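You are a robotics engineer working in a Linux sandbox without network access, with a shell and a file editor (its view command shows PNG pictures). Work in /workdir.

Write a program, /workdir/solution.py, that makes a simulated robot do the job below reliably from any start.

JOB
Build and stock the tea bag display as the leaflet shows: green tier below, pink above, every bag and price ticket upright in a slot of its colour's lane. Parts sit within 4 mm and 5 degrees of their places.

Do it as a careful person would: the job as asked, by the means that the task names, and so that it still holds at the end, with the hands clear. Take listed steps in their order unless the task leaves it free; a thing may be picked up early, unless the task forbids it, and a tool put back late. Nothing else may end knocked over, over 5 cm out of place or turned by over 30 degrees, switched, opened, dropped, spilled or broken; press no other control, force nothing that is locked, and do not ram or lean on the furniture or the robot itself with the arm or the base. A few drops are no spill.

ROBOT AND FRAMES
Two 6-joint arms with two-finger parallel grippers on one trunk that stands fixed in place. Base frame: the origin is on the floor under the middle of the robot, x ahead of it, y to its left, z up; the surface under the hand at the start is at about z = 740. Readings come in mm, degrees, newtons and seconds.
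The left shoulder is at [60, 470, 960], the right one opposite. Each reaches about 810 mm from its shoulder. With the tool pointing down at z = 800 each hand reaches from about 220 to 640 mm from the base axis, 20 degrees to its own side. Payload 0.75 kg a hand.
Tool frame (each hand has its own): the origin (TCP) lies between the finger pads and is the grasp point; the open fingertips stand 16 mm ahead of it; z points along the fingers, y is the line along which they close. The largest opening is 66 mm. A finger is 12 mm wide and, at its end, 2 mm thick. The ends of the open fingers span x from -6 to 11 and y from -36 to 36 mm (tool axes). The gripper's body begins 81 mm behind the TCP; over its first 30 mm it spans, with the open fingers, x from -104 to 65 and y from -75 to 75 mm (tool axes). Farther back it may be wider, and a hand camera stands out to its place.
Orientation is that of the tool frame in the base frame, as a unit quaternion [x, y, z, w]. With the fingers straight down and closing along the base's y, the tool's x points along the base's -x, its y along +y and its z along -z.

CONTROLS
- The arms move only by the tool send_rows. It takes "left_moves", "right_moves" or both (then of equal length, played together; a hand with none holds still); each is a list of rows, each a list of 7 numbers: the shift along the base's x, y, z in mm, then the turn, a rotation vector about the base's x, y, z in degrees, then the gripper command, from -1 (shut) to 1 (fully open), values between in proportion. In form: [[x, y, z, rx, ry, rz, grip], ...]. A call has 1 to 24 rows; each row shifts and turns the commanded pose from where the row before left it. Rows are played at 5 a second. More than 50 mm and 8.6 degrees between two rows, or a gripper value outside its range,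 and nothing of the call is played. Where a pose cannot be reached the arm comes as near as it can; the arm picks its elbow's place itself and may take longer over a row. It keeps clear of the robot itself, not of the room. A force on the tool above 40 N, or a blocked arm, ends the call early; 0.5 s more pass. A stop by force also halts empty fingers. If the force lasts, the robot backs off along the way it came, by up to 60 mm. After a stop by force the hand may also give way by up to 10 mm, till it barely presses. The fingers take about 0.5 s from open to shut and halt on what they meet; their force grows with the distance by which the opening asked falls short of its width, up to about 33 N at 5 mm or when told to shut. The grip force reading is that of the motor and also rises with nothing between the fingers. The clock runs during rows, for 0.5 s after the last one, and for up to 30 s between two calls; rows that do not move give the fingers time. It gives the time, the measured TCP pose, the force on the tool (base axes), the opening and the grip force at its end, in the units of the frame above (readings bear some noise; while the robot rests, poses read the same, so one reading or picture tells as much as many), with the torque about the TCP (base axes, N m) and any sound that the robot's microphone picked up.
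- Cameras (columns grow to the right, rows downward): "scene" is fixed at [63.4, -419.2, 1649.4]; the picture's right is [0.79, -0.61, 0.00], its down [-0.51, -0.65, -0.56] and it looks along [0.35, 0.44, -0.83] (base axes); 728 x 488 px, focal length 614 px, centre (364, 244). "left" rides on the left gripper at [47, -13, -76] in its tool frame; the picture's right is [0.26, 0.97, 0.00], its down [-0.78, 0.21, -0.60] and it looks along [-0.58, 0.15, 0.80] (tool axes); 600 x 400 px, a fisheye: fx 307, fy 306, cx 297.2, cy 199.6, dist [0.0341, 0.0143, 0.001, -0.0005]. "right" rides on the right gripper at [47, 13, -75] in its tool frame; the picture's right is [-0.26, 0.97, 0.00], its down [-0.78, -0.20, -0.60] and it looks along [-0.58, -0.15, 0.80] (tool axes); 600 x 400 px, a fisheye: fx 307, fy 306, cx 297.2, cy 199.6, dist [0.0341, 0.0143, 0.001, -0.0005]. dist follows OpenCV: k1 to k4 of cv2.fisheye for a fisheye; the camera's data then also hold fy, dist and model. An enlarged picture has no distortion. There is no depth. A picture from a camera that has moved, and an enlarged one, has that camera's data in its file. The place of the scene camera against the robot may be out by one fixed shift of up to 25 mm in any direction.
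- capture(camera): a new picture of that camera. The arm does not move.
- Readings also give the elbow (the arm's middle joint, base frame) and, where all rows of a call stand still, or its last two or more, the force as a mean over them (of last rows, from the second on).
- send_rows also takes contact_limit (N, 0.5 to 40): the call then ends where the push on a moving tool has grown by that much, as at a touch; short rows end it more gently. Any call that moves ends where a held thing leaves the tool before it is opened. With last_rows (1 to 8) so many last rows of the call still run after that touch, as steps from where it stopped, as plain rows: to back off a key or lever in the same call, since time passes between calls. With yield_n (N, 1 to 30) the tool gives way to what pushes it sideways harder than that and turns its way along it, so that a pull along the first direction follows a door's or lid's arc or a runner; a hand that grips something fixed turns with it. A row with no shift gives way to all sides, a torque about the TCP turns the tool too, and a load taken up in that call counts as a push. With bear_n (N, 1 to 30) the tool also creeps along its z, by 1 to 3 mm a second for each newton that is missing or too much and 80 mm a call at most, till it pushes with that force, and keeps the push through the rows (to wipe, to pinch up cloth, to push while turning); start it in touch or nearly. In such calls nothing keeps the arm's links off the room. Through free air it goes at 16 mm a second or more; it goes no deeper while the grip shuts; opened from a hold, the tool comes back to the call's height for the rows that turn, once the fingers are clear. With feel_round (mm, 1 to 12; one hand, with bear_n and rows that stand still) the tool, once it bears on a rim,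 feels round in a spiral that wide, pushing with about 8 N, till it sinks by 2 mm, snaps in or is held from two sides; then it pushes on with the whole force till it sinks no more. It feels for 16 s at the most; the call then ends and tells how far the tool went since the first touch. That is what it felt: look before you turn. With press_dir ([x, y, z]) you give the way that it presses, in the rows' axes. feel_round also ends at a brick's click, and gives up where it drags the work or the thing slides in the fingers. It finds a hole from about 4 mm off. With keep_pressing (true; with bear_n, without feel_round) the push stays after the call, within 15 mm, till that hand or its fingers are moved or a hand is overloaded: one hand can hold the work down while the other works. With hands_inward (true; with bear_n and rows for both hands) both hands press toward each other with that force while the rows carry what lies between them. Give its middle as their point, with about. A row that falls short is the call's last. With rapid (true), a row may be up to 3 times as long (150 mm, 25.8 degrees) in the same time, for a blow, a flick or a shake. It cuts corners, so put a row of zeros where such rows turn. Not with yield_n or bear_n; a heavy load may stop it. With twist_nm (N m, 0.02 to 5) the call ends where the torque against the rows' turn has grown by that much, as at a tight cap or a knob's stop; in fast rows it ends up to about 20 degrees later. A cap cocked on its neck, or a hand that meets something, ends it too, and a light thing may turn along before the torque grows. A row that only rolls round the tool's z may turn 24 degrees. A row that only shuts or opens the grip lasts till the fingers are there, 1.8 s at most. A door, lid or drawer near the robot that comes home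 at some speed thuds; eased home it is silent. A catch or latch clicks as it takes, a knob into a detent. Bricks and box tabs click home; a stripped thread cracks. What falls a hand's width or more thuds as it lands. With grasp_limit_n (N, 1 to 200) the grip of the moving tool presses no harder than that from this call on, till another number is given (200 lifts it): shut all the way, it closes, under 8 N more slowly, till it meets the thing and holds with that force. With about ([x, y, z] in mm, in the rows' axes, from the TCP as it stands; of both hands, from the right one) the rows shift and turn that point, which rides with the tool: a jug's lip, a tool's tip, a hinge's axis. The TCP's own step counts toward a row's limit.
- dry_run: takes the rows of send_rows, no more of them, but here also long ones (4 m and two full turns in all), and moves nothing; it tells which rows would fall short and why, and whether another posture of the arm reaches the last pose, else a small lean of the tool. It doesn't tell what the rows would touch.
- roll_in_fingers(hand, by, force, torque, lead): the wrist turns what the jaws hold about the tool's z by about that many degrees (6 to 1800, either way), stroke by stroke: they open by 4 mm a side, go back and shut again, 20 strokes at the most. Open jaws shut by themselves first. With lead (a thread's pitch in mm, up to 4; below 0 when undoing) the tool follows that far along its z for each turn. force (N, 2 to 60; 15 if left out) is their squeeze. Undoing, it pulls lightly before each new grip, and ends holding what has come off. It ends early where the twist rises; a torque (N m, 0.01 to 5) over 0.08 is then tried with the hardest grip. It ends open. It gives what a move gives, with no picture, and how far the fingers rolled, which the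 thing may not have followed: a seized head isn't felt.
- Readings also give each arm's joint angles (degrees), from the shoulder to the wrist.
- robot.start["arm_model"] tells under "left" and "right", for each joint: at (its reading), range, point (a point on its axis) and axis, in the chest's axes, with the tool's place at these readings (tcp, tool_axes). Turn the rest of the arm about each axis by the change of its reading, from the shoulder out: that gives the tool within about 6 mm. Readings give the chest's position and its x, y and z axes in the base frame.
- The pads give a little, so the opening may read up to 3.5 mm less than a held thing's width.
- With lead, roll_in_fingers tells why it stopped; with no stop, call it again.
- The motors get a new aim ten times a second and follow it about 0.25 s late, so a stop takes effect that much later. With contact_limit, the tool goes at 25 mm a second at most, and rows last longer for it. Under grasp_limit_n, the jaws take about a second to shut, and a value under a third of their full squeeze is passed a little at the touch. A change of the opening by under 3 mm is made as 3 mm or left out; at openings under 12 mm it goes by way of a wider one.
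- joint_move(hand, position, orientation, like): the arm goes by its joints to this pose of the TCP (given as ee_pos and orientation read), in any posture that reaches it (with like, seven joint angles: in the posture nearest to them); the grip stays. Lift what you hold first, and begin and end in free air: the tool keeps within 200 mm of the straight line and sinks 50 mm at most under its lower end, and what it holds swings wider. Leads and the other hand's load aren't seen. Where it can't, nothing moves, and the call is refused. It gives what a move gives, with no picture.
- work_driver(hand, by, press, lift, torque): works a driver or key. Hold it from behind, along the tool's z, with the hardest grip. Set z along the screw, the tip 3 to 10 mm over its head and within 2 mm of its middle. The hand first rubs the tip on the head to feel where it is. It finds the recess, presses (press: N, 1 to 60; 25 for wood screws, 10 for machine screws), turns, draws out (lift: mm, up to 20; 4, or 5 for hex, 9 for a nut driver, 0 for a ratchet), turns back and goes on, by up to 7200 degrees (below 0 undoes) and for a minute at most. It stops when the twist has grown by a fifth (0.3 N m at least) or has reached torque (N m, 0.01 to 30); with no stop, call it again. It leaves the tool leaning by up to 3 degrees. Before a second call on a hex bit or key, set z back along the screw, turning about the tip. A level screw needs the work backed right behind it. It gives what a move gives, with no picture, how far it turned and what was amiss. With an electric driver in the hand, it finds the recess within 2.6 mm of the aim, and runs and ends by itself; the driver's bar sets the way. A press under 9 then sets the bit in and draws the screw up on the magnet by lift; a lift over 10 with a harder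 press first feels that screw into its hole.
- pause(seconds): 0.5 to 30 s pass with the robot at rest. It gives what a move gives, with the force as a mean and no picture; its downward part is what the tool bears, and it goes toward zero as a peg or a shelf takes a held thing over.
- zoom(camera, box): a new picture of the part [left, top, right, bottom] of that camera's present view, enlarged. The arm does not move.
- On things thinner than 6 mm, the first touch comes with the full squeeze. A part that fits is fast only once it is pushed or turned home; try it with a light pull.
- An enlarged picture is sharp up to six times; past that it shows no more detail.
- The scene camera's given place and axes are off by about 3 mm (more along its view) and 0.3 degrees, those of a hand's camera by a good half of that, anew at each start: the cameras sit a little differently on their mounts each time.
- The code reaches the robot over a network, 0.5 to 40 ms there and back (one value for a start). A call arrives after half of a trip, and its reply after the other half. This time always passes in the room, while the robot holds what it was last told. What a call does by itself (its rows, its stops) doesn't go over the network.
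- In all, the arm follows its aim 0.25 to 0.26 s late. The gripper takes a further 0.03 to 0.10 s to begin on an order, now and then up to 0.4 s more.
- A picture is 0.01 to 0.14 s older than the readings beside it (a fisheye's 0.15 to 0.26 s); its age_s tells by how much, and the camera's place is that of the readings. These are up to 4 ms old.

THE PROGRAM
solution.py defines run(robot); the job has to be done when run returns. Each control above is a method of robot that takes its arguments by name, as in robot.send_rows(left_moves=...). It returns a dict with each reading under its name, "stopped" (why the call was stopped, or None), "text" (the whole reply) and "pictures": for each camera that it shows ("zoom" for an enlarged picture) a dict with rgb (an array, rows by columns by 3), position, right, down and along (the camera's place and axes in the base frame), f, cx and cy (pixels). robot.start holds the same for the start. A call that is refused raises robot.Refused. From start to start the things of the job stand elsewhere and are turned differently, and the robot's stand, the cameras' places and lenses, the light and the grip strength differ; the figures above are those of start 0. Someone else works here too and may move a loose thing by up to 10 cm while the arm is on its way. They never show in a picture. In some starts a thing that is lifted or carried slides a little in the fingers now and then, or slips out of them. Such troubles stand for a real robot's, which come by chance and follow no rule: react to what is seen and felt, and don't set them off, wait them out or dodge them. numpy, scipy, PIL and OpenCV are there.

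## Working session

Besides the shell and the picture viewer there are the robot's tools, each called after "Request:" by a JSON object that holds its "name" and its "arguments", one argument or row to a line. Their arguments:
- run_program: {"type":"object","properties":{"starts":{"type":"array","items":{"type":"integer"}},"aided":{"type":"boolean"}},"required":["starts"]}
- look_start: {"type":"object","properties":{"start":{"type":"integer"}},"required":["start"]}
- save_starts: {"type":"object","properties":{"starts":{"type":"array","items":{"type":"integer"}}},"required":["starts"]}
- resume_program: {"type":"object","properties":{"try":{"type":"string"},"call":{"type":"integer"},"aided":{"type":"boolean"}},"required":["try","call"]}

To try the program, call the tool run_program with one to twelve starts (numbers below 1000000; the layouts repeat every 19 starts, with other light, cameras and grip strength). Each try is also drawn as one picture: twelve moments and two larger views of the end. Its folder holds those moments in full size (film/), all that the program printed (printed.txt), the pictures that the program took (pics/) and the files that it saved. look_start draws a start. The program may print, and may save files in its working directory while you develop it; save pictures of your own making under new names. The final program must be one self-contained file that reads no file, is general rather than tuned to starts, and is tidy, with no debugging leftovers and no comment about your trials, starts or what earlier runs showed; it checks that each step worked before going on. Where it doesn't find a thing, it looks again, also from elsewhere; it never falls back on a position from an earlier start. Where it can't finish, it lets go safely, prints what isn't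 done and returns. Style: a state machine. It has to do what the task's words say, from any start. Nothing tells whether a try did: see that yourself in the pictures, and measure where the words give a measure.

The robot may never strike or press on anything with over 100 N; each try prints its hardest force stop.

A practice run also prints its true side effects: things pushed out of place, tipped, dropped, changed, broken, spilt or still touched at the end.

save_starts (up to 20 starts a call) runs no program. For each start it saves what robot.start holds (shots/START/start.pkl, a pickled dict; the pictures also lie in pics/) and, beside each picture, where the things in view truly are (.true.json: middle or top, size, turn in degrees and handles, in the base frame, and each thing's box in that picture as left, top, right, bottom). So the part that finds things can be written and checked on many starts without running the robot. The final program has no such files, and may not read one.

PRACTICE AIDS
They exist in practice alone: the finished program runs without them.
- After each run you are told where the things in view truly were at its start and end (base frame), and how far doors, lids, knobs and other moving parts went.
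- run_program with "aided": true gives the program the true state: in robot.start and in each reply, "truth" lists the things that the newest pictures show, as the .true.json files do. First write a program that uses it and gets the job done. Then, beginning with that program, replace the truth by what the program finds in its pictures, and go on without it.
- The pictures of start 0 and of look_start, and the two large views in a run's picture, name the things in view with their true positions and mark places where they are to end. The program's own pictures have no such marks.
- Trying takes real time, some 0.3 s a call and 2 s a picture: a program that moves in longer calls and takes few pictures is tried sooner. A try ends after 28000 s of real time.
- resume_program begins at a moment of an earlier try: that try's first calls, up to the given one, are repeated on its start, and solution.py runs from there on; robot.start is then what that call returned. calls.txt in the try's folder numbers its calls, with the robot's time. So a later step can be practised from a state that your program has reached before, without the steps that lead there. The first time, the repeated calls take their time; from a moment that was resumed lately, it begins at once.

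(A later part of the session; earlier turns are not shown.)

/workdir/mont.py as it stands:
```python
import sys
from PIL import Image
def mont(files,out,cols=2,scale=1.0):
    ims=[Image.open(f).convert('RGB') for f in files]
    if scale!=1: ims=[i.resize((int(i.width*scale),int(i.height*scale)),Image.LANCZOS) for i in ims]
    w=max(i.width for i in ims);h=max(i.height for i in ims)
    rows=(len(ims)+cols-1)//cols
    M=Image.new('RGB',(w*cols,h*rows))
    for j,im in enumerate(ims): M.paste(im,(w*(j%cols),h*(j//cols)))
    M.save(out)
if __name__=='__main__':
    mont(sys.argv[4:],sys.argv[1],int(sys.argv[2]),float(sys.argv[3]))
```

Request:
{"name": "run_program", "arguments": {
  "starts": [4,6,7,8,10,11,14,15],
  "aided": true
}}

```text
start 4: the program ran to its end; ended at 1132 s after 581 calls; force stops 0; side effects: none; picture: runs/018_start4/film.png
truly, at the start (base frame, mm): green rack tier middle [535.0, -50.0, 761.0], turned -90.0 degrees; pink rack tier middle [376.0, -46.0, 761.0], turned -90.0 degrees; yellow-tagged tea bag middle [324.0, 211.0, 799.0], turned -97.0 degrees; red-tagged tea bag middle [370.0, 205.0, 799.0], turned -97.0 degrees; blue-tagged tea bag middle [416.0, 200.0, 799.0], turned -97.0 degrees; blue-tagged tea bag middle [461.0, 195.0, 799.0], turned -97.0 degrees; yellow-tagged tea bag middle [507.0, 189.0, 799.0], turned -97.0 degrees; red-tagged tea bag middle [553.0, 184.0, 799.0], turned -97.0 degrees; red-tagged tea bag middle [309.0, -273.0, 799.0], turned -91.0 degrees; blue-tagged tea bag middle [355.0, -273.0, 799.0], turned -91.0 degrees; yellow-tagged tea bag middle [401.0, -274.0, 799.0], turned -91.0 degrees; red-tagged tea bag middle [447.0, -275.0, 799.0], turned -91.0 degrees; yellow-tagged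 tea bag middle [493.0, -276.0, 799.0], turned -91.0 degrees; blue-tagged tea bag middle [539.0, -277.0, 799.0], turned -91.0 degrees; rack post middle [369.0, -384.0, 815.0], turned -112.0 degrees; rack post middle [414.0, -402.0, 815.0], turned -112.0 degrees
truly, at the end (base frame, mm): green rack tier middle [376.0, -10.0, 761.0], turned -88.0 degrees; pink rack tier middle [376.0, -10.0, 900.0], turned -88.0 degrees; yellow-tagged tea bag middle [353.0, -11.0, 816.0], turned -88.0 degrees; red-tagged tea bag middle [400.0, 74.0, 954.0], turned -88.0 degrees; blue-tagged tea bag middle [355.0, -94.0, 816.0], turned -89.0 degrees; blue-tagged tea bag middle [405.0, -92.0, 816.0], turned -88.0 degrees; red-tagged tea bag middle [351.0, 71.0, 954.0], turned -88.0 degrees; red-tagged tea bag middle [350.0, 73.0, 816.0], turned -88.0 degrees; blue-tagged tea bag middle [404.0, -89.0, 954.0], turned -88.0 degrees; yellow-tagged tea bag middle [353.0, -9.0, 954.0], turned -88.0 degrees; red-tagged tea bag middle [399.0, 75.0, 816.0], turned -88.0 degrees; yellow-tagged tea bag middle [401.0, -8.0, 954.0], turned -88.0 degrees; blue-tagged tea bag middle [355.0, -92.0, 954.0], turned -88.0 degrees; rack post middle [322.0, 134.0, 829.0], turned 102.0 degrees; rack post middle [431.0, -153.0, 829.0], turned 23.0 degrees; rack post middle [330.0, -156.0, 829.0], turned -58.0 degrees

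start 6: the program ran to its end; ended at 1054 s after 528 calls; force stops 0; side effects: none; picture: runs/018_start6/film.png
truly, at the start (base frame, mm): green rack tier middle [530.0, -40.0, 761.0], turned -93.0 degrees; pink rack tier middle [360.0, -30.0, 761.0], turned -93.0 degrees; yellow-tagged tea bag middle [403.0, 197.0, 799.0], turned -87.0 degrees; red-tagged tea bag middle [449.0, 200.0, 799.0], turned -87.0 degrees; blue-tagged tea bag middle [495.0, 203.0, 799.0], turned -87.0 degrees; blue-tagged tea bag middle [541.0, 206.0, 799.0], turned -87.0 degrees; yellow-tagged tea bag middle [587.0, 208.0, 799.0], turned -87.0 degrees; red-tagged tea bag middle [633.0, 211.0, 799.0], turned -87.0 degrees; red-tagged tea bag middle [358.0, -293.0, 799.0], turned -92.0 degrees; blue-tagged tea bag middle [404.0, -295.0, 799.0], turned -92.0 degrees; yellow-tagged tea bag middle [450.0, -297.0, 799.0], turned -92.0 degrees; red-tagged tea bag middle [496.0, -298.0, 799.0], turned -92.0 degrees; yellow-tagged tea bag middle [542.0, -300.0, 799.0], turned -92.0 degrees; blue-tagged tea bag middle [588.0, -302.0, 799.0], turned -92.0 degrees; rack post middle [520.0, -394.0, 815.0], turned -84.0 degrees; rack post middle [568.0, -389.0, 815.0], turned -84.0 degrees
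truly, at the end (base frame, mm): green rack tier middle [358.0, -25.0, 761.0], turned -90.0 degrees; pink rack tier middle [358.0, -25.0, 900.0], turned -90.0 degrees; yellow-tagged tea bag middle [333.0, -27.0, 816.0], turned -90.0 degrees; red-tagged tea bag middle [334.0, 58.0, 954.0], turned -90.0 degrees; blue-tagged tea bag middle [335.0, -108.0, 816.0], turned -90.0 degrees; blue-tagged tea bag middle [383.0, -109.0, 816.0], turned -90.0 degrees; yellow-tagged tea bag middle [384.0, -26.0, 816.0], turned -90.0 degrees; red-tagged tea bag middle [384.0, 58.0, 954.0], turned -90.0 degrees; red-tagged tea bag middle [334.0, 57.0, 816.0], turned -90.0 degrees; blue-tagged tea bag middle [382.0, -107.0, 954.0], turned -90.0 degrees; yellow-tagged tea bag middle [384.0, -25.0, 954.0], turned -90.0 degrees; red-tagged tea bag middle [382.0, 58.0, 816.0], turned -90.0 degrees; yellow-tagged tea bag middle [333.0, -26.0, 954.0], turned -90.0 degrees; blue-tagged tea bag middle [333.0, -106.0, 954.0], turned -90.0 degrees; rack post middle [308.0, 119.0, 829.0], turned 90.0 degrees; rack post middle [408.0, 120.0, 829.0], turned 50.0 degrees

start 7: the program ran to its end; ended at 1185 s after 597 calls; force stops 0; side effects: none; picture: runs/018_start7/film.png
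truly, at the start (base frame, mm): green rack tier middle [539.0, 97.0, 761.0], turned -99.0 degrees; pink rack tier middle [353.0, 85.0, 761.0], turned -87.0 degrees; yellow-tagged tea bag middle [310.0, 355.0, 799.0], turned -96.0 degrees; red-tagged tea bag middle [356.0, 351.0, 799.0], turned -96.0 degrees; blue-tagged tea bag middle [402.0, 346.0, 799.0], turned -96.0 degrees; blue-tagged tea bag middle [448.0, 341.0, 799.0], turned -96.0 degrees; yellow-tagged tea bag middle [494.0, 337.0, 799.0], turned -96.0 degrees; red-tagged tea bag middle [539.0, 332.0, 799.0], turned -96.0 degrees; red-tagged tea bag middle [330.0, -145.0, 799.0], turned -90.0 degrees; blue-tagged tea bag middle [376.0, -145.0, 799.0], turned -90.0 degrees; yellow-tagged tea bag middle [422.0, -145.0, 799.0], turned -90.0 degrees; red-tagged tea bag middle [468.0, -145.0, 799.0], turned -90.0 degrees; yellow-tagged tea bag middle [514.0, -145.0, 799.0], turned -90.0 degrees; blue-tagged tea bag middle [560.0, -145.0, 799.0], turned -90.0 degrees; rack post middle [467.0, -280.0, 815.0], turned -87.0 degrees; rack post middle [515.0, -278.0, 815.0], turned -87.0 degrees
truly, at the end (base frame, mm): green rack tier middle [347.0, 77.0, 761.0], turned -90.0 degrees; pink rack tier middle [347.0, 77.0, 900.0], turned -91.0 degrees; yellow-tagged tea bag middle [322.0, 77.0, 954.0], turned -91.0 degrees; red-tagged tea bag middle [373.0, 160.0, 816.0], turned -90.0 degrees; blue-tagged tea bag middle [321.0, -6.0, 816.0], turned -90.0 degrees; blue-tagged tea bag middle [371.0, -6.0, 816.0], turned -90.0 degrees; yellow-tagged tea bag middle [372.0, 76.0, 954.0], turned -91.0 degrees; red-tagged tea bag middle [373.0, 160.0, 954.0], turned -91.0 degrees; red-tagged tea bag middle [323.0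, 160.0, 954.0], turned -90.0 degrees; blue-tagged tea bag middle [319.0, -5.0, 954.0], turned -91.0 degrees; yellow-tagged tea bag middle [323.0, 79.0, 816.0], turned -90.0 degrees; red-tagged tea bag middle [324.0, 159.0, 816.0], turned -90.0 degrees; blue-tagged tea bag middle [371.0, -7.0, 954.0], turned -91.0 degrees; rack post middle [297.0, 222.0, 829.0], turned 110.0 degrees; rack post middle [395.0, -68.0, 829.0], turned 30.0 degrees; rack post middle [296.0, -68.0, 829.0], turned -70.0 degrees

start 8: the program ran to its end; ended at 1078 s after 544 calls; force stops 0; side effects: none; picture: runs/018_start8/film.png
truly, at the start (base frame, mm): green rack tier middle [535.0, 0.0, 761.0], turned -90.0 degrees; pink rack tier middle [362.0, -1.0, 761.0], turned -96.0 degrees; yellow-tagged tea bag middle [350.0, 233.0, 799.0], turned -83.0 degrees; red-tagged tea bag middle [396.0, 239.0, 799.0], turned -83.0 degrees; blue-tagged tea bag middle [441.0, 245.0, 799.0], turned -83.0 degrees; blue-tagged tea bag middle [487.0, 251.0, 799.0], turned -83.0 degrees; yellow-tagged tea bag middle [532.0, 256.0, 799.0], turned -83.0 degrees; red-tagged tea bag middle [578.0, 262.0, 799.0], turned -83.0 degrees; red-tagged tea bag middle [321.0, -232.0, 799.0], turned -97.0 degrees; blue-tagged tea bag middle [367.0, -237.0, 799.0], turned -97.0 degrees; yellow-tagged tea bag middle [413.0, -243.0, 799.0], turned -97.0 degrees; red-tagged tea bag middle [458.0, -248.0, 799.0], turned -97.0 degrees; yellow-tagged tea bag middle [504.0, -253.0, 799.0], turned -97.0 degrees; blue-tagged tea bag middle [550.0, -259.0, 799.0], turned -97.0 degrees; rack post middle [485.0, -399.0, 815.0], turned -88.0 degrees; rack post middle [533.0, -397.0, 815.0], turned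 -88.0 degrees
truly, at the end (base frame, mm): green rack tier middle [362.0, -6.0, 761.0], turned -91.0 degrees; pink rack tier middle [362.0, -6.0, 900.0], turned -91.0 degrees; red-tagged tea bag middle [340.0, 77.0, 954.0], turned -91.0 degrees; blue-tagged tea bag middle [337.0, -90.0, 816.0], turned -91.0 degrees; blue-tagged tea bag middle [386.0, -91.0, 816.0], turned -91.0 degrees; yellow-tagged tea bag middle [338.0, -5.0, 954.0], turned -91.0 degrees; red-tagged tea bag middle [389.0, 75.0, 954.0], turned -91.0 degrees; red-tagged tea bag middle [391.0, 77.0, 816.0], turned -91.0 degrees; blue-tagged tea bag middle [385.0, -88.0, 954.0], turned -91.0 degrees; yellow-tagged tea bag middle [387.0, -6.0, 816.0], turned -91.0 degrees; red-tagged tea bag middle [338.0, 79.0, 816.0], turned -91.0 degrees; yellow-tagged tea bag middle [388.0, -6.0, 954.0], turned -91.0 degrees; blue-tagged tea bag middle [336.0, -87.0, 954.0], turned -91.0 degrees; rack post middle [315.0, 140.0, 829.0], turned 89.0 degrees; rack post middle [410.0, -152.0, 829.0], turned 8.0 degrees; rack post middle [310.0, -150.0, 829.0], turned -49.0 degrees

start 10: the program ran to its end; ended at 1110 s after 553 calls; force stops 0; side effects: none; picture: runs/018_start10/film.png
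truly, at the start (base frame, mm): green rack tier middle [584.0, -42.0, 761.0], turned -87.0 degrees; pink rack tier middle [424.0, -50.0, 761.0], turned -90.0 degrees; yellow-tagged tea bag middle [384.0, 187.0, 799.0], turned -87.0 degrees; red-tagged tea bag middle [430.0, 189.0, 799.0], turned -87.0 degrees; blue-tagged tea bag middle [475.0, 192.0, 799.0], turned -87.0 degrees; blue-tagged tea bag middle [521.0, 194.0, 799.0], turned -87.0 degrees; yellow-tagged tea bag middle [567.0, 196.0, 799.0], turned -87.0 degrees; red-tagged tea bag middle [613.0, 198.0, 799.0], turned -87.0 degrees; red-tagged tea bag middle [376.0, -308.0, 799.0], turned -89.0 degrees; blue-tagged tea bag middle [422.0, -307.0, 799.0], turned -89.0 degrees; yellow-tagged tea bag middle [468.0, -306.0, 799.0], turned -89.0 degrees; red-tagged tea bag middle [514.0, -305.0, 799.0], turned -89.0 degrees; yellow-tagged tea bag middle [560.0, -303.0, 799.0], turned -89.0 degrees; blue-tagged tea bag middle [606.0, -302.0, 799.0], turned -89.0 degrees; rack post middle [547.0, -413.0, 815.0], turned -114.0 degrees; rack post middle [591.0, -433.0, 815.0], turned -114.0 degrees
truly, at the end (base frame, mm): green rack tier middle [424.0, -36.0, 761.0], turned -89.0 degrees; pink rack tier middle [424.0, -35.0, 900.0], turned -90.0 degrees; yellow-tagged tea bag middle [400.0, -37.0, 954.0], turned -90.0 degrees; red-tagged tea bag middle [398.0, 47.0, 954.0], turned -90.0 degrees; blue-tagged tea bag middle [401.0, -119.0, 816.0], turned -89.0 degrees; blue-tagged tea bag middle [450.0, -119.0, 816.0], turned -90.0 degrees; yellow-tagged tea bag middle [400.0, -36.0, 816.0], turned -89.0 degrees; red-tagged tea bag middle [449.0, 48.0, 954.0], turned -90.0 degrees; red-tagged tea bag middle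 [449.0, 47.0, 816.0], turned -90.0 degrees; blue-tagged tea bag middle [400.0, -117.0, 954.0], turned -90.0 degrees; yellow-tagged tea bag middle [448.0, -36.0, 954.0], turned -90.0 degrees; blue-tagged tea bag middle [450.0, -117.0, 954.0], turned -90.0 degrees; rack post middle [376.0, -181.0, 829.0], turned 0.0 degrees; rack post middle [476.0, -180.0, 829.0], turned 20.0 degrees; rack post middle [373.0, 109.0, 829.0], turned -99.0 degrees; red price ticket middle [366.0, 47.0, 930.0], turned -90.0 degrees

start 11: the program ran to its end; ended at 1072 s after 541 calls; force stops 0; side effects: none; picture: runs/018_start11/film.png
truly, at the start (base frame, mm): green rack tier middle [535.0, 40.0, 761.0], turned -85.0 degrees; pink rack tier middle [360.0, 28.0, 761.0], turned -94.0 degrees; yellow-tagged tea bag middle [328.0, 301.0, 799.0], turned -92.0 degrees; red-tagged tea bag middle [373.0, 299.0, 799.0], turned -92.0 degrees; blue-tagged tea bag middle [419.0, 297.0, 799.0], turned -92.0 degrees; blue-tagged tea bag middle [465.0, 295.0, 799.0], turned -92.0 degrees; yellow-tagged tea bag middle [511.0, 293.0, 799.0], turned -92.0 degrees; red-tagged tea bag middle [557.0, 292.0, 799.0], turned -92.0 degrees; red-tagged tea bag middle [298.0, -208.0, 799.0], turned -91.0 degrees; blue-tagged tea bag middle [344.0, -209.0, 799.0], turned -91.0 degrees; yellow-tagged tea bag middle [390.0, -210.0, 799.0], turned -91.0 degrees; red-tagged tea bag middle [436.0, -211.0, 799.0], turned -91.0 degrees; yellow-tagged tea bag middle [482.0, -212.0, 799.0], turned -91.0 degrees; blue-tagged tea bag middle [528.0, -213.0, 799.0], turned -91.0 degrees; rack post middle [494.0, -314.0, 815.0], turned -95.0 degrees; rack post middle [542.0, -318.0, 815.0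], turned -95.0 degrees
truly, at the end (base frame, mm): green rack tier middle [357.0, 10.0, 761.0], turned -90.0 degrees; pink rack tier middle [357.0, 10.0, 900.0], turned -90.0 degrees; yellow-tagged tea bag middle [334.0, 9.0, 954.0], turned -90.0 degrees; red-tagged tea bag middle [382.0, 94.0, 954.0], turned -90.0 degrees; blue-tagged tea bag middle [333.0, -71.0, 816.0], turned -90.0 degrees; blue-tagged tea bag middle [383.0, -72.0, 816.0], turned -90.0 degrees; yellow-tagged tea bag middle [383.0, 9.0, 954.0], turned -90.0 degrees; red-tagged tea bag middle [332.0, 94.0, 954.0], turned -90.0 degrees; red-tagged tea bag middle [332.0, 93.0, 816.0], turned -90.0 degrees; blue-tagged tea bag middle [383.0, -72.0, 954.0], turned -90.0 degrees; yellow-tagged tea bag middle [383.0, 11.0, 816.0], turned -90.0 degrees; red-tagged tea bag middle [383.0, 93.0, 816.0], turned -90.0 degrees; yellow-tagged tea bag middle [333.0, 11.0, 816.0], turned -90.0 degrees; blue-tagged tea bag middle [333.0, -73.0, 954.0], turned -90.0 degrees; rack post middle [307.0, 155.0, 829.0], turned 90.0 degrees; rack post middle [408.0, -135.0, 829.0], turned 30.0 degrees

start 14: the program ran to its end; ended at 1053 s after 542 calls; force stops 0; side effects: none; picture: runs/018_start14/film.png
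truly, at the start (base frame, mm): green rack tier middle [574.0, 63.0, 761.0], turned -90.0 degrees; pink rack tier middle [413.0, 53.0, 761.0], turned -85.0 degrees; yellow-tagged tea bag middle [345.0, 295.0, 799.0], turned -90.0 degrees; red-tagged tea bag middle [391.0, 295.0, 799.0], turned -90.0 degrees; blue-tagged tea bag middle [437.0, 295.0, 799.0], turned -90.0 degrees; blue-tagged tea bag middle [483.0, 295.0, 799.0], turned -90.0 degrees; yellow-tagged tea bag middle [529.0, 295.0, 799.0], turned -90.0 degrees; red-tagged tea bag middle [575.0, 295.0, 799.0], turned -90.0 degrees; red-tagged tea bag middle [353.0, -199.0, 799.0], turned -90.0 degrees; blue-tagged tea bag middle [399.0, -199.0, 799.0], turned -90.0 degrees; yellow-tagged tea bag middle [445.0, -199.0, 799.0], turned -90.0 degrees; red-tagged tea bag middle [491.0, -198.0, 799.0], turned -90.0 degrees; yellow-tagged tea bag middle [537.0, -198.0, 799.0], turned -90.0 degrees; blue-tagged tea bag middle [583.0, -198.0, 799.0], turned -90.0 degrees; rack post middle [627.0, -313.0, 815.0], turned -122.0 degrees; rack post middle [668.0, -339.0, 815.0], turned -122.0 degrees
truly, at the end (base frame, mm): green rack tier middle [413.0, 20.0, 761.0], turned -90.0 degrees; pink rack tier middle [413.0, 20.0, 900.0], turned -90.0 degrees; yellow-tagged tea bag middle [389.0, 19.0, 954.0], turned -90.0 degrees; red-tagged tea bag middle [389.0, 103.0, 954.0], turned -90.0 degrees; blue-tagged tea bag middle [388.0, -62.0, 816.0], turned -90.0 degrees; blue-tagged tea bag middle [437.0, -63.0, 816.0], turned -90.0 degrees; red-tagged tea bag middle [440.0, 104.0, 954.0], turned -90.0 degrees; red-tagged tea bag middle [389.0, 105.0, 816.0], turned -91.0 degrees; blue-tagged tea bag middle [388.0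, -62.0, 954.0], turned -90.0 degrees; yellow-tagged tea bag middle [390.0, 21.0, 816.0], turned -90.0 degrees; yellow-tagged tea bag middle [439.0, 21.0, 816.0], turned -90.0 degrees; blue-tagged tea bag middle [438.0, -62.0, 954.0], turned -91.0 degrees; rack post middle [462.0, -125.0, 829.0], turned 139.0 degrees; rack post middle [364.0, 166.0, 829.0], turned -40.0 degrees; rack post middle [363.0, -125.0, 829.0], turned 159.0 degrees; red price ticket middle [353.0, 103.0, 930.0], turned -90.0 degrees
Setback: the yellow price ticket or its place is out of reach
Setback: the yellow price ticket or its place is out of reach
Setback: the yellow price ticket or its place is out of reach
Setback: the left arm cannot reach
Setback: the left arm cannot reach
Setback: the left arm cannot reach

start 15: the program ran to its end; ended at 675 s after 336 calls; force stops 0; side effects: none; picture: runs/018_start15/film.png
truly, at the start (base frame, mm): green rack tier middle [522.0, -110.0, 761.0], turned -91.0 degrees; pink rack tier middle [360.0, -104.0, 761.0], turned -87.0 degrees; yellow-tagged tea bag middle [348.0, 122.0, 799.0], turned -89.0 degrees; red-tagged tea bag middle [394.0, 123.0, 799.0], turned -89.0 degrees; blue-tagged tea bag middle [440.0, 124.0, 799.0], turned -89.0 degrees; blue-tagged tea bag middle [486.0, 124.0, 799.0], turned -89.0 degrees; yellow-tagged tea bag middle [532.0, 125.0, 799.0], turned -89.0 degrees; red-tagged tea bag middle [578.0, 126.0, 799.0], turned -89.0 degrees; red-tagged tea bag middle [316.0, -339.0, 799.0], turned -94.0 degrees; blue-tagged tea bag middle [362.0, -343.0, 799.0], turned -94.0 degrees; yellow-tagged tea bag middle [407.0, -346.0, 799.0], turned -94.0 degrees; red-tagged tea bag middle [453.0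, -349.0, 799.0], turned -94.0 degrees; yellow-tagged tea bag middle [499.0, -353.0, 799.0], turned -94.0 degrees; blue-tagged tea bag middle [545.0, -356.0, 799.0], turned -94.0 degrees; rack post middle [544.0, -485.0, 815.0], turned -74.0 degrees; rack post middle [590.0, -472.0, 815.0], turned -74.0 degrees
truly, at the end (base frame, mm): green rack tier middle [360.0, -98.0, 761.0], turned -90.0 degrees; pink rack tier middle [512.0, -88.0, 761.0], turned -93.0 degrees; yellow-tagged tea bag middle [348.0, 122.0, 799.0], turned -89.0 degrees; red-tagged tea bag middle [337.0, -14.0, 816.0], turned -90.0 degrees; blue-tagged tea bag middle [440.0, 124.0, 799.0], turned -89.0 degrees; blue-tagged tea bag middle [336.0, -181.0, 816.0], turned -90.0 degrees; yellow-tagged tea bag middle [336.0, -97.0, 816.0], turned -90.0 degrees; red-tagged tea bag middle [578.0, 126.0, 799.0], turned -89.0 degrees; red-tagged tea bag middle [387.0, -13.0, 816.0], turned -90.0 degrees; blue-tagged tea bag middle [362.0, -343.0, 799.0], turned -94.0 degrees; yellow-tagged tea bag middle [407.0, -346.0, 799.0], turned -94.0 degrees; red-tagged tea bag middle [453.0, -349.0, 799.0], turned -94.0 degrees; yellow-tagged tea bag middle [387.0, -95.0, 816.0], turned -90.0 degrees; blue-tagged tea bag middle [386.0, -179.0, 816.0], turned -90.0 degrees; rack post middle [310.0, 47.0, 829.0], turned -69.0 degrees; rack post middle [410.0, 48.0, 829.0], turned 50.0 degrees
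Setback: the right arm was stopped: stopped in row 8 (right hand): the held thing left the tool; the commanded pose is now the measured one
```

```bash
cd /workdir
for n in 4 6 7 8 10 11 14; do echo "== $n"; python3 brief.py 018_start$n | grep -E "ticket|REDO|REPLY|^    !|unjam|inspect" | sed 's/price ticket//; s/V[0-9]* \[[0-9 ]*\] seat \[[^]]*\]//g' | cut -c1-330; done
```

```text
== 4
r post t22:  GR.. 18.6 AL. IN [0.2 -0.7 -0.3] [0.2 -0.6 1.5] [0.1 -0.6 2.6]  *inspect c320
l blue  t28:  GR....... 0.8 AL............ IN [0.9 -0.4 1.5] [0.1 0. -0.7]  J:blueT [0. 0. 0. 0. 0. 0.] [ 0 31] err 0.0 0.0 
l red  t15:  GR. 2.3 AL...... IN [1. -2.5 5.2] [0.8 -1.8 6.1]  J:redT [ 0. 0. 0. 0. 1.4 -0.1] [31 34] err 0.6 1.4 
l yellow  t15:  GR. 2.3 AL..... IN [0.5 0.5 2.2] [0.6 -0.6 1.7]  J:yellowT [-0. -0.1 -0. 0. 0.1 0.4] [28 33] err 0.1 0.4  *inspect c569 J:redT [ 0. -0. 0. 0. 0.5 -0.9] [21 24] err 0.2 1.0  J:yellowT [ 0. -0.3 0. 0.1 0.2 0.6] [22 23] err 0.4 0.6  J:redT [-0. -0. 0. -0. 0.2 -0.9] [11 12] err 0.1 0.9  J:yellowT [-0. -0.4 0. 0.1 -0.
== 6
r post t22:  GR. 18.5 AL. IN [-0.1 -0.1 0.] [-0.2 0.2 -0.] [-0.4 -0.4 1.5]  *inspect c301
l blue  t28:  GR. 2.1 AL. IN [0.2 1.1 -2.9] [0.3 1. 0.6]  J:blueT [ 0.1 -0. 0. 0. -0. 1.1] [32 33] err 0.1 1.1 
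l yellow  t15:  GR. 2.1 AL. IN [-0. -0.1 -0.6] [0.7 0.1 0.9]  J:yellowT [-0. -0. 0. 0. -0.2 0.5] [27 28] err 0.1 0.6 
l red  t8:  GR. 2.1 AL. IN [-0.2 -0.6 -0.3] [-0.3 -0.7 1.8]  J:redT [-0. -0. 0. 0. -0.3 -0.4] [31 35] err 0.1 0.5  *inspect c516 J:redT [ 0. 0.1 0.1 -0. -0.4 -0.7] [23 24] err 0.2 0.8  J:yellowT [ 0. -0. 0. 0. -0.1 0.7] [20 22] err 0.0 0.7  J:blueT [ 0. 0.1 0. -0. -0. 0.9] [12 13] err 0.1 0.9  J:redT [-0. 0.1 0. -0. 0.2 -0.4] [1
== 7
r post t15:  GR. 18.7 AL.. IN [-0.2 0.3 1.2] [0.4 0.6 2.8] [0.1 -0. 2.8]  *inspect c364 J:yellow [-0.7 2.4 1.3 -0. 1.3 -0.1] [44 45] err 2.8 1.4  J:yellow [ 2.5 1.6 1.1 -0.3 -0.9 -0.1] [48 48] err 2.8 0.9 
l blue  t15:  GR. 2.2 AL... IN [-0.5 -1.1 -0.4] [1.4 0.3 2.4]  J:blueT [-0. 0. -0. 0. 0.2 0.9] [21 23] err 0.1 0.9 
l yellow  t15:  GR. 2.2 AL. IN [0.2 0.6 -2.1] [1.4 -0.8 0.1]  J:yellowT [-0. 0.3 0. -0.1 -1.5 0.3] [26 29] err 0.7 1.6 
l red  t22:  GR.. 2.2 AL.... IN [0.2 -0.3 0.7] [-0.2 -0.6 0.7]  J:redT [ 0. 0. 0. -0. -0.1 0.1] [30 30] err 0.0 0.2  *inspect c583 J:redT [-0. 0.1 0. -0. -0.3 0. ] [10 11] err 0.2 0.3  J:blueT [-0.1 -0. -0. 0. 0.6 0.7] [11 11] err 0.2 0.9  J:redT [-0. 0.2 0.1 -0.1 -0.5 0. ] [13 14] err 0.3 0.5  J:yellowT [-0. 0.3 0. -0.1 -0.4 -0
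== 8
l green tier t28 o11: GR.. 30.0 AL. IN [2. -2.6 3.9]  AL IN [1.5 1.2 6.9] [3.3 2.9 10.] *unjam c107 AL IN [2. 1.5 4.7] 
r post t22:  GR. 18.7 AL. IN [-0.7 1. 0.4] [0.2 0.8 0.9] [0.3 0.6 1.6]  *inspect c316 J:red [-1. 2.1 0.9 -0.3 -0.3 -0. ] [36 45] err 2.9 0.5 
l blue  t28:  GR.. 2.0 AL.... IN [-0.2 -0.7 0.9] [0.3 -0.4 0.9]  J:blueT [-0. -0.3 -0. 0. -0. 1.3] [32 32] err 0.3 1.3 
l yellow  t15:  GR. 2.0 AL. IN [0.3 -0. 0.5] [0.8 -1.8 1.3]  J:yellowT [ 0. -0.1 0. 0. -0.2 0.6] [32 34] err 0.1 0.6 
l red  t8:  GR.. 2.0 AL.. IN [0.8 -2.2 4.7] [2. -1.1 5.7]  J:redT [ 0. 0.1 0. -0. 0.1 -1.1] [24 35] err 0.1 1.1  *inspect c532 J:redT [ 0.1 0.2 0. -0. 1.6 -1. ] [20 24] err 0.7 1.9  J:yellowT [ 0. -0.1 0. 0. -0.2 0.6] [21 23] err 0.1 0.6  J:blueT [-0. -0.3 0. 0.1 0. 1. ] [13 13] err 0.3 1.0  J:redT [ 0. 0.2 0.1 -0. 0.7 -0.7] [12
== 10
r post t22:  GR... 18.9 AL... IN [0.4 1. 0.1] [0.4 1.4 0.6] [0.8 1.3 2.9]  *inspect c306
l blue  t34:  GR...... 0.0 AL............ IN [-0.7 0.3 0.8] [-0.5 1. 0.]  J:blueT [0. 0. 0. 0. 0. 0.] [ 0 31] err 0.0 0.0 
l red  t15:  GR. 2.1 AL...... IN [-0.3 -0.2 0.8] [0.6 0.2 1.5]  J:redT [ 0. -0. 0. 0. 1.3 0.2] [31 32] err 0.5 1.3 
l yellow  t22:  GR. 2.1 AL.. IN [0.6 -0.6 5.] [1.3 -0.3 0.7]  J:yellowT [0. 0. 0. 0. 0.3 0.8] [27 32] err 0.1 0.8  *inspect c540 J:redT [-0.1 -0.2 -0. 0.1 1.8 -0.1] [22 25] err 0.7 1.8  J:yellowT [-0. -0.1 0. 0. -0.5 0.6] [21 23] err 0.2 0.8  J:redT [-0.1 -0.3 -0. 0.1 -0.7 -0.3] [ 9 12] err 0.5 0.8  J:yellowT [ 0. -0. 0.1 -0. -0
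== 11
r post t22:  GR. 18.7 AL. IN [-0. 0.3 0.9] [0.6 0.4 1.3] [0.4 0.2 2.7]  *inspect c293
l red  t8:  GR. 2.2 AL. IN [0.5 0.2 -0.1] [1. -1.1 1.3]  J:redT [ 0.1 0. 0. 0. 0.8 -0.4] [31 37] err 0.4 0.9 
l blue  t22:  GR...... 0.0 AL............ IN [-1.4 -0.5 -1.1] [-1.7 -0.3 -2.1]  J:blueT [0. 0. 0. 0. 0. 0.] [ 0 29] err 0.0 0.0 
l yellow  t15:  GR...... 0.0 AL.......... IN [0.2 -0.3 -1.] [0.2 1.5 -2.7]  J:yellowT [0. 0. 0. 0. 0. 0.] [ 0 30] err 0.0 0.0  *inspect c529 J:redT [ 0.1 0.3 0.1 -0. -0.2 -0.7] [23 25] err 0.3 0.7  J:redT [ 0. 0.2 0. -0. -0.6 -1.1] [11 13] err 0.2 1.2  *finish c539
== 14
r post t22:  GR.. 18.4 AL.. IN [0.7 1.2 0.5] [1.3 1.3 3.8] [1.2 1.3 5.5]  *inspect c341
l red  t15:  GR.. 2.1 AL... IN [-0.1 -0.4 -0.1] [1. -0.4 0.1]  J:redT [ 0. -0. 0. 0. 1.2 -0. ] [31 34] err 0.5 1.2 
l blue  t22:  GR.. 2.1 AL. IN [0.5 0.5 1.6] [-0.9 1.1 2.6]  J:blueT [0. 0. 0. 0. 0.4 1. ] [30 30] err 0.1 1.1 
l yellow  t0:
    !Trouble('the yellow  or its place is out of reach') *recover c535
l yellow  t0:
    !Trouble('the yellow  or its place is out of reach') *recover c537
l yellow  t0:
    !Trouble('the yellow  or its place is out of reach') *recover c539
    !Trouble('the left arm cannot reach') *recover c539
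    !Trouble('the left arm cannot reach') *recover c539
    !Trouble('the left arm cannot reach')
```

```bash
cd /workdir; tac runs/018_start15/log.txt | sed '/^TASK/q' | tac | grep -v "^#" | cut -c1-220 | head -22; python3 mont.py /tmp/m.png 2 1 $(ls runs/018_start15/pics/*scene.png | tail -1)  $(ls runs/018_start15/pics/*right.png | tail -1)
```

```text
TASK right pink tier from [503.2 -96.  740. ] to [360.5 -99.3 879. ] Grip(tilt=15, camera_above=True, offset=0) cost 3.1 t=646.4
   move c323 l by [-89.9 569.  204. ] off [-0.4  0.4  0.9 -0.  -0.   0.2] f [4.7 0.7 3.7] o 66.0 
   move c326 r by [ 235.1  404.6 -309.8] off [ 1.6  0.   1.9  0.1  0.2 -0.3] f [-8.7 -6.9  1.1] o 43.0 
   look 64 c327 0.2s hand [-0.5 -0.2  0.8 -0.2 -0.2 -0. ] all [322 438] part [299 339] seat [-0.5  0.7 -0.   0.   0.   0. ] BAD green tier[ 7 34] caddy[10 44] yellow tea bag[ 4 18]
  grasp c327
   move c328 r by [ -1.    0.2 -34.7] off [-0.3  1.3  1.5  0.   0.1 -0.1] f [0.7 0.5 2.4] o 43.0 
   opening 29.8 32.4
  lift c329
   move c330 r by [ 0.  0. 32.] off [ -2.4  -3.1 -10.3  -0.8   0.8  -0.2] f [ 2.2  0.6 -6.2] o 29.8 
   look 65 c331 0.1s hand [ 0.   0.1 -0.1 -0.1 -0.1 -0. ] all [237 323] part [226 281] inhand [ 0.4 -1.1 -1.4  0.3  0.2  0.1] sd [0.1 0.2 0.3] BAD green tier[ 0 18]
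  carry c331
   REPLY send_rows ['stopped in row 8 (right hand): the held thing left the tool; the commanded pose is now the measured one'] stopped in row 8 (right hand): the held thing left the tool; the commanded pose is now the me
!Trouble('the right arm was stopped: stopped in row 8 (right hand): the held thing left the tool; the commanded pose is now the measured one')
  recover c333
left [ 1.02  0.48 -0.61 -1.87 -0.52 -1.91  0.16  1.2  -1.33 -0.08  1.2  -0.93] [-1.4 -0.4  0.3 -0.  -0.3 -0.1] [-0.03  0.09 -0.06 -0.05 -0.16 -0.14  0.04  0.37  0.18  0.09  0.11 -0.09]
right [-0.34  0.03  0.24 -0.18  1.14 -1.33  2.07 -0.85 -0.64  0.67  0.15 -0.01] [-1.2  0.3 -0.2 -0.  -0.1  0.1] [-0.04 -0.15  0.06  0.11 -0.06 -0.16  0.29  0.25  0.16  0.2  -0.06 -0.03]
real 461.2382607460022 cpu 43.64264567
```

View /tmp/m.png

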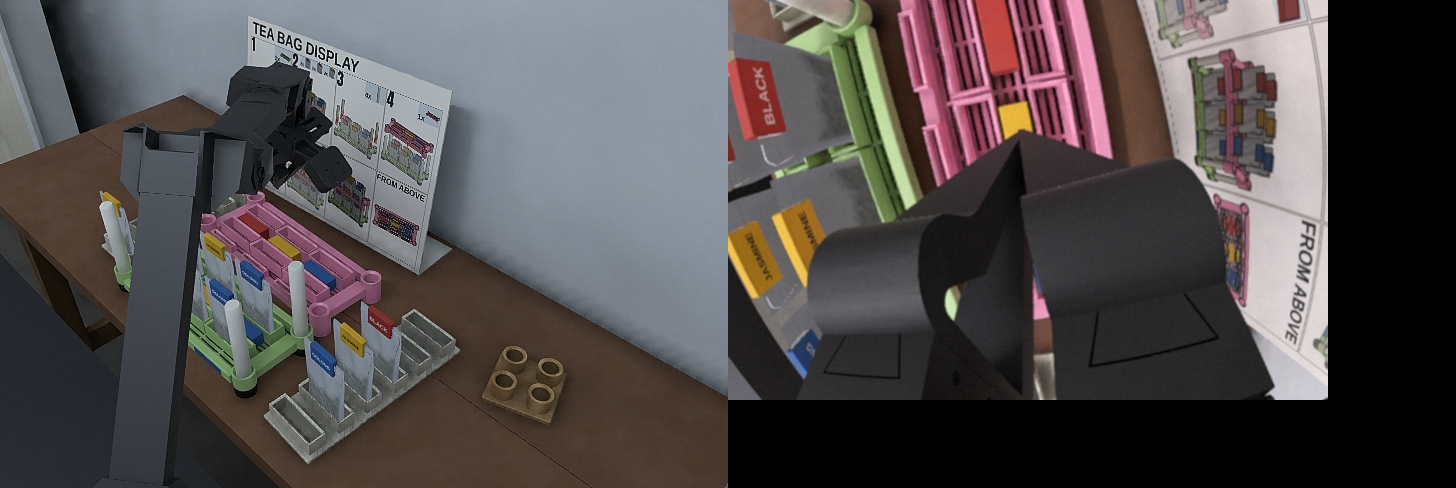

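```bash
cd /workdir; ls; wc -l src/*.py
```

```text
__pycache__
brief.py
build.sh
dbg.py
dev.py
exp1.py
exp2.py
exp3.py
geo_poses.pkl
geo_poses2.pkl
geofit.py
mock.py
mont.py
o1.txt
o2.txt
old
pics
py
replay.py
resume.py
runs
shots
solution.py
src
start0
t_cal.py
t_col.py
t_col2.py
t_dims.py
t_err.py
t_fr.py
t_fr2.py
t_fr3.py
t_geo.py
t_geo2.py
t_kin.py
t_lag.py
t_leaf.py
t_rect.py
t_route.py
   76 src/a_base.py
  465 src/b_vision.py
  206 src/c_parts.py
  242 src/d_arm.py
  157 src/e_plan.py
  114 src/f_sight.py
  357 src/g_job.py
 1617 total
```

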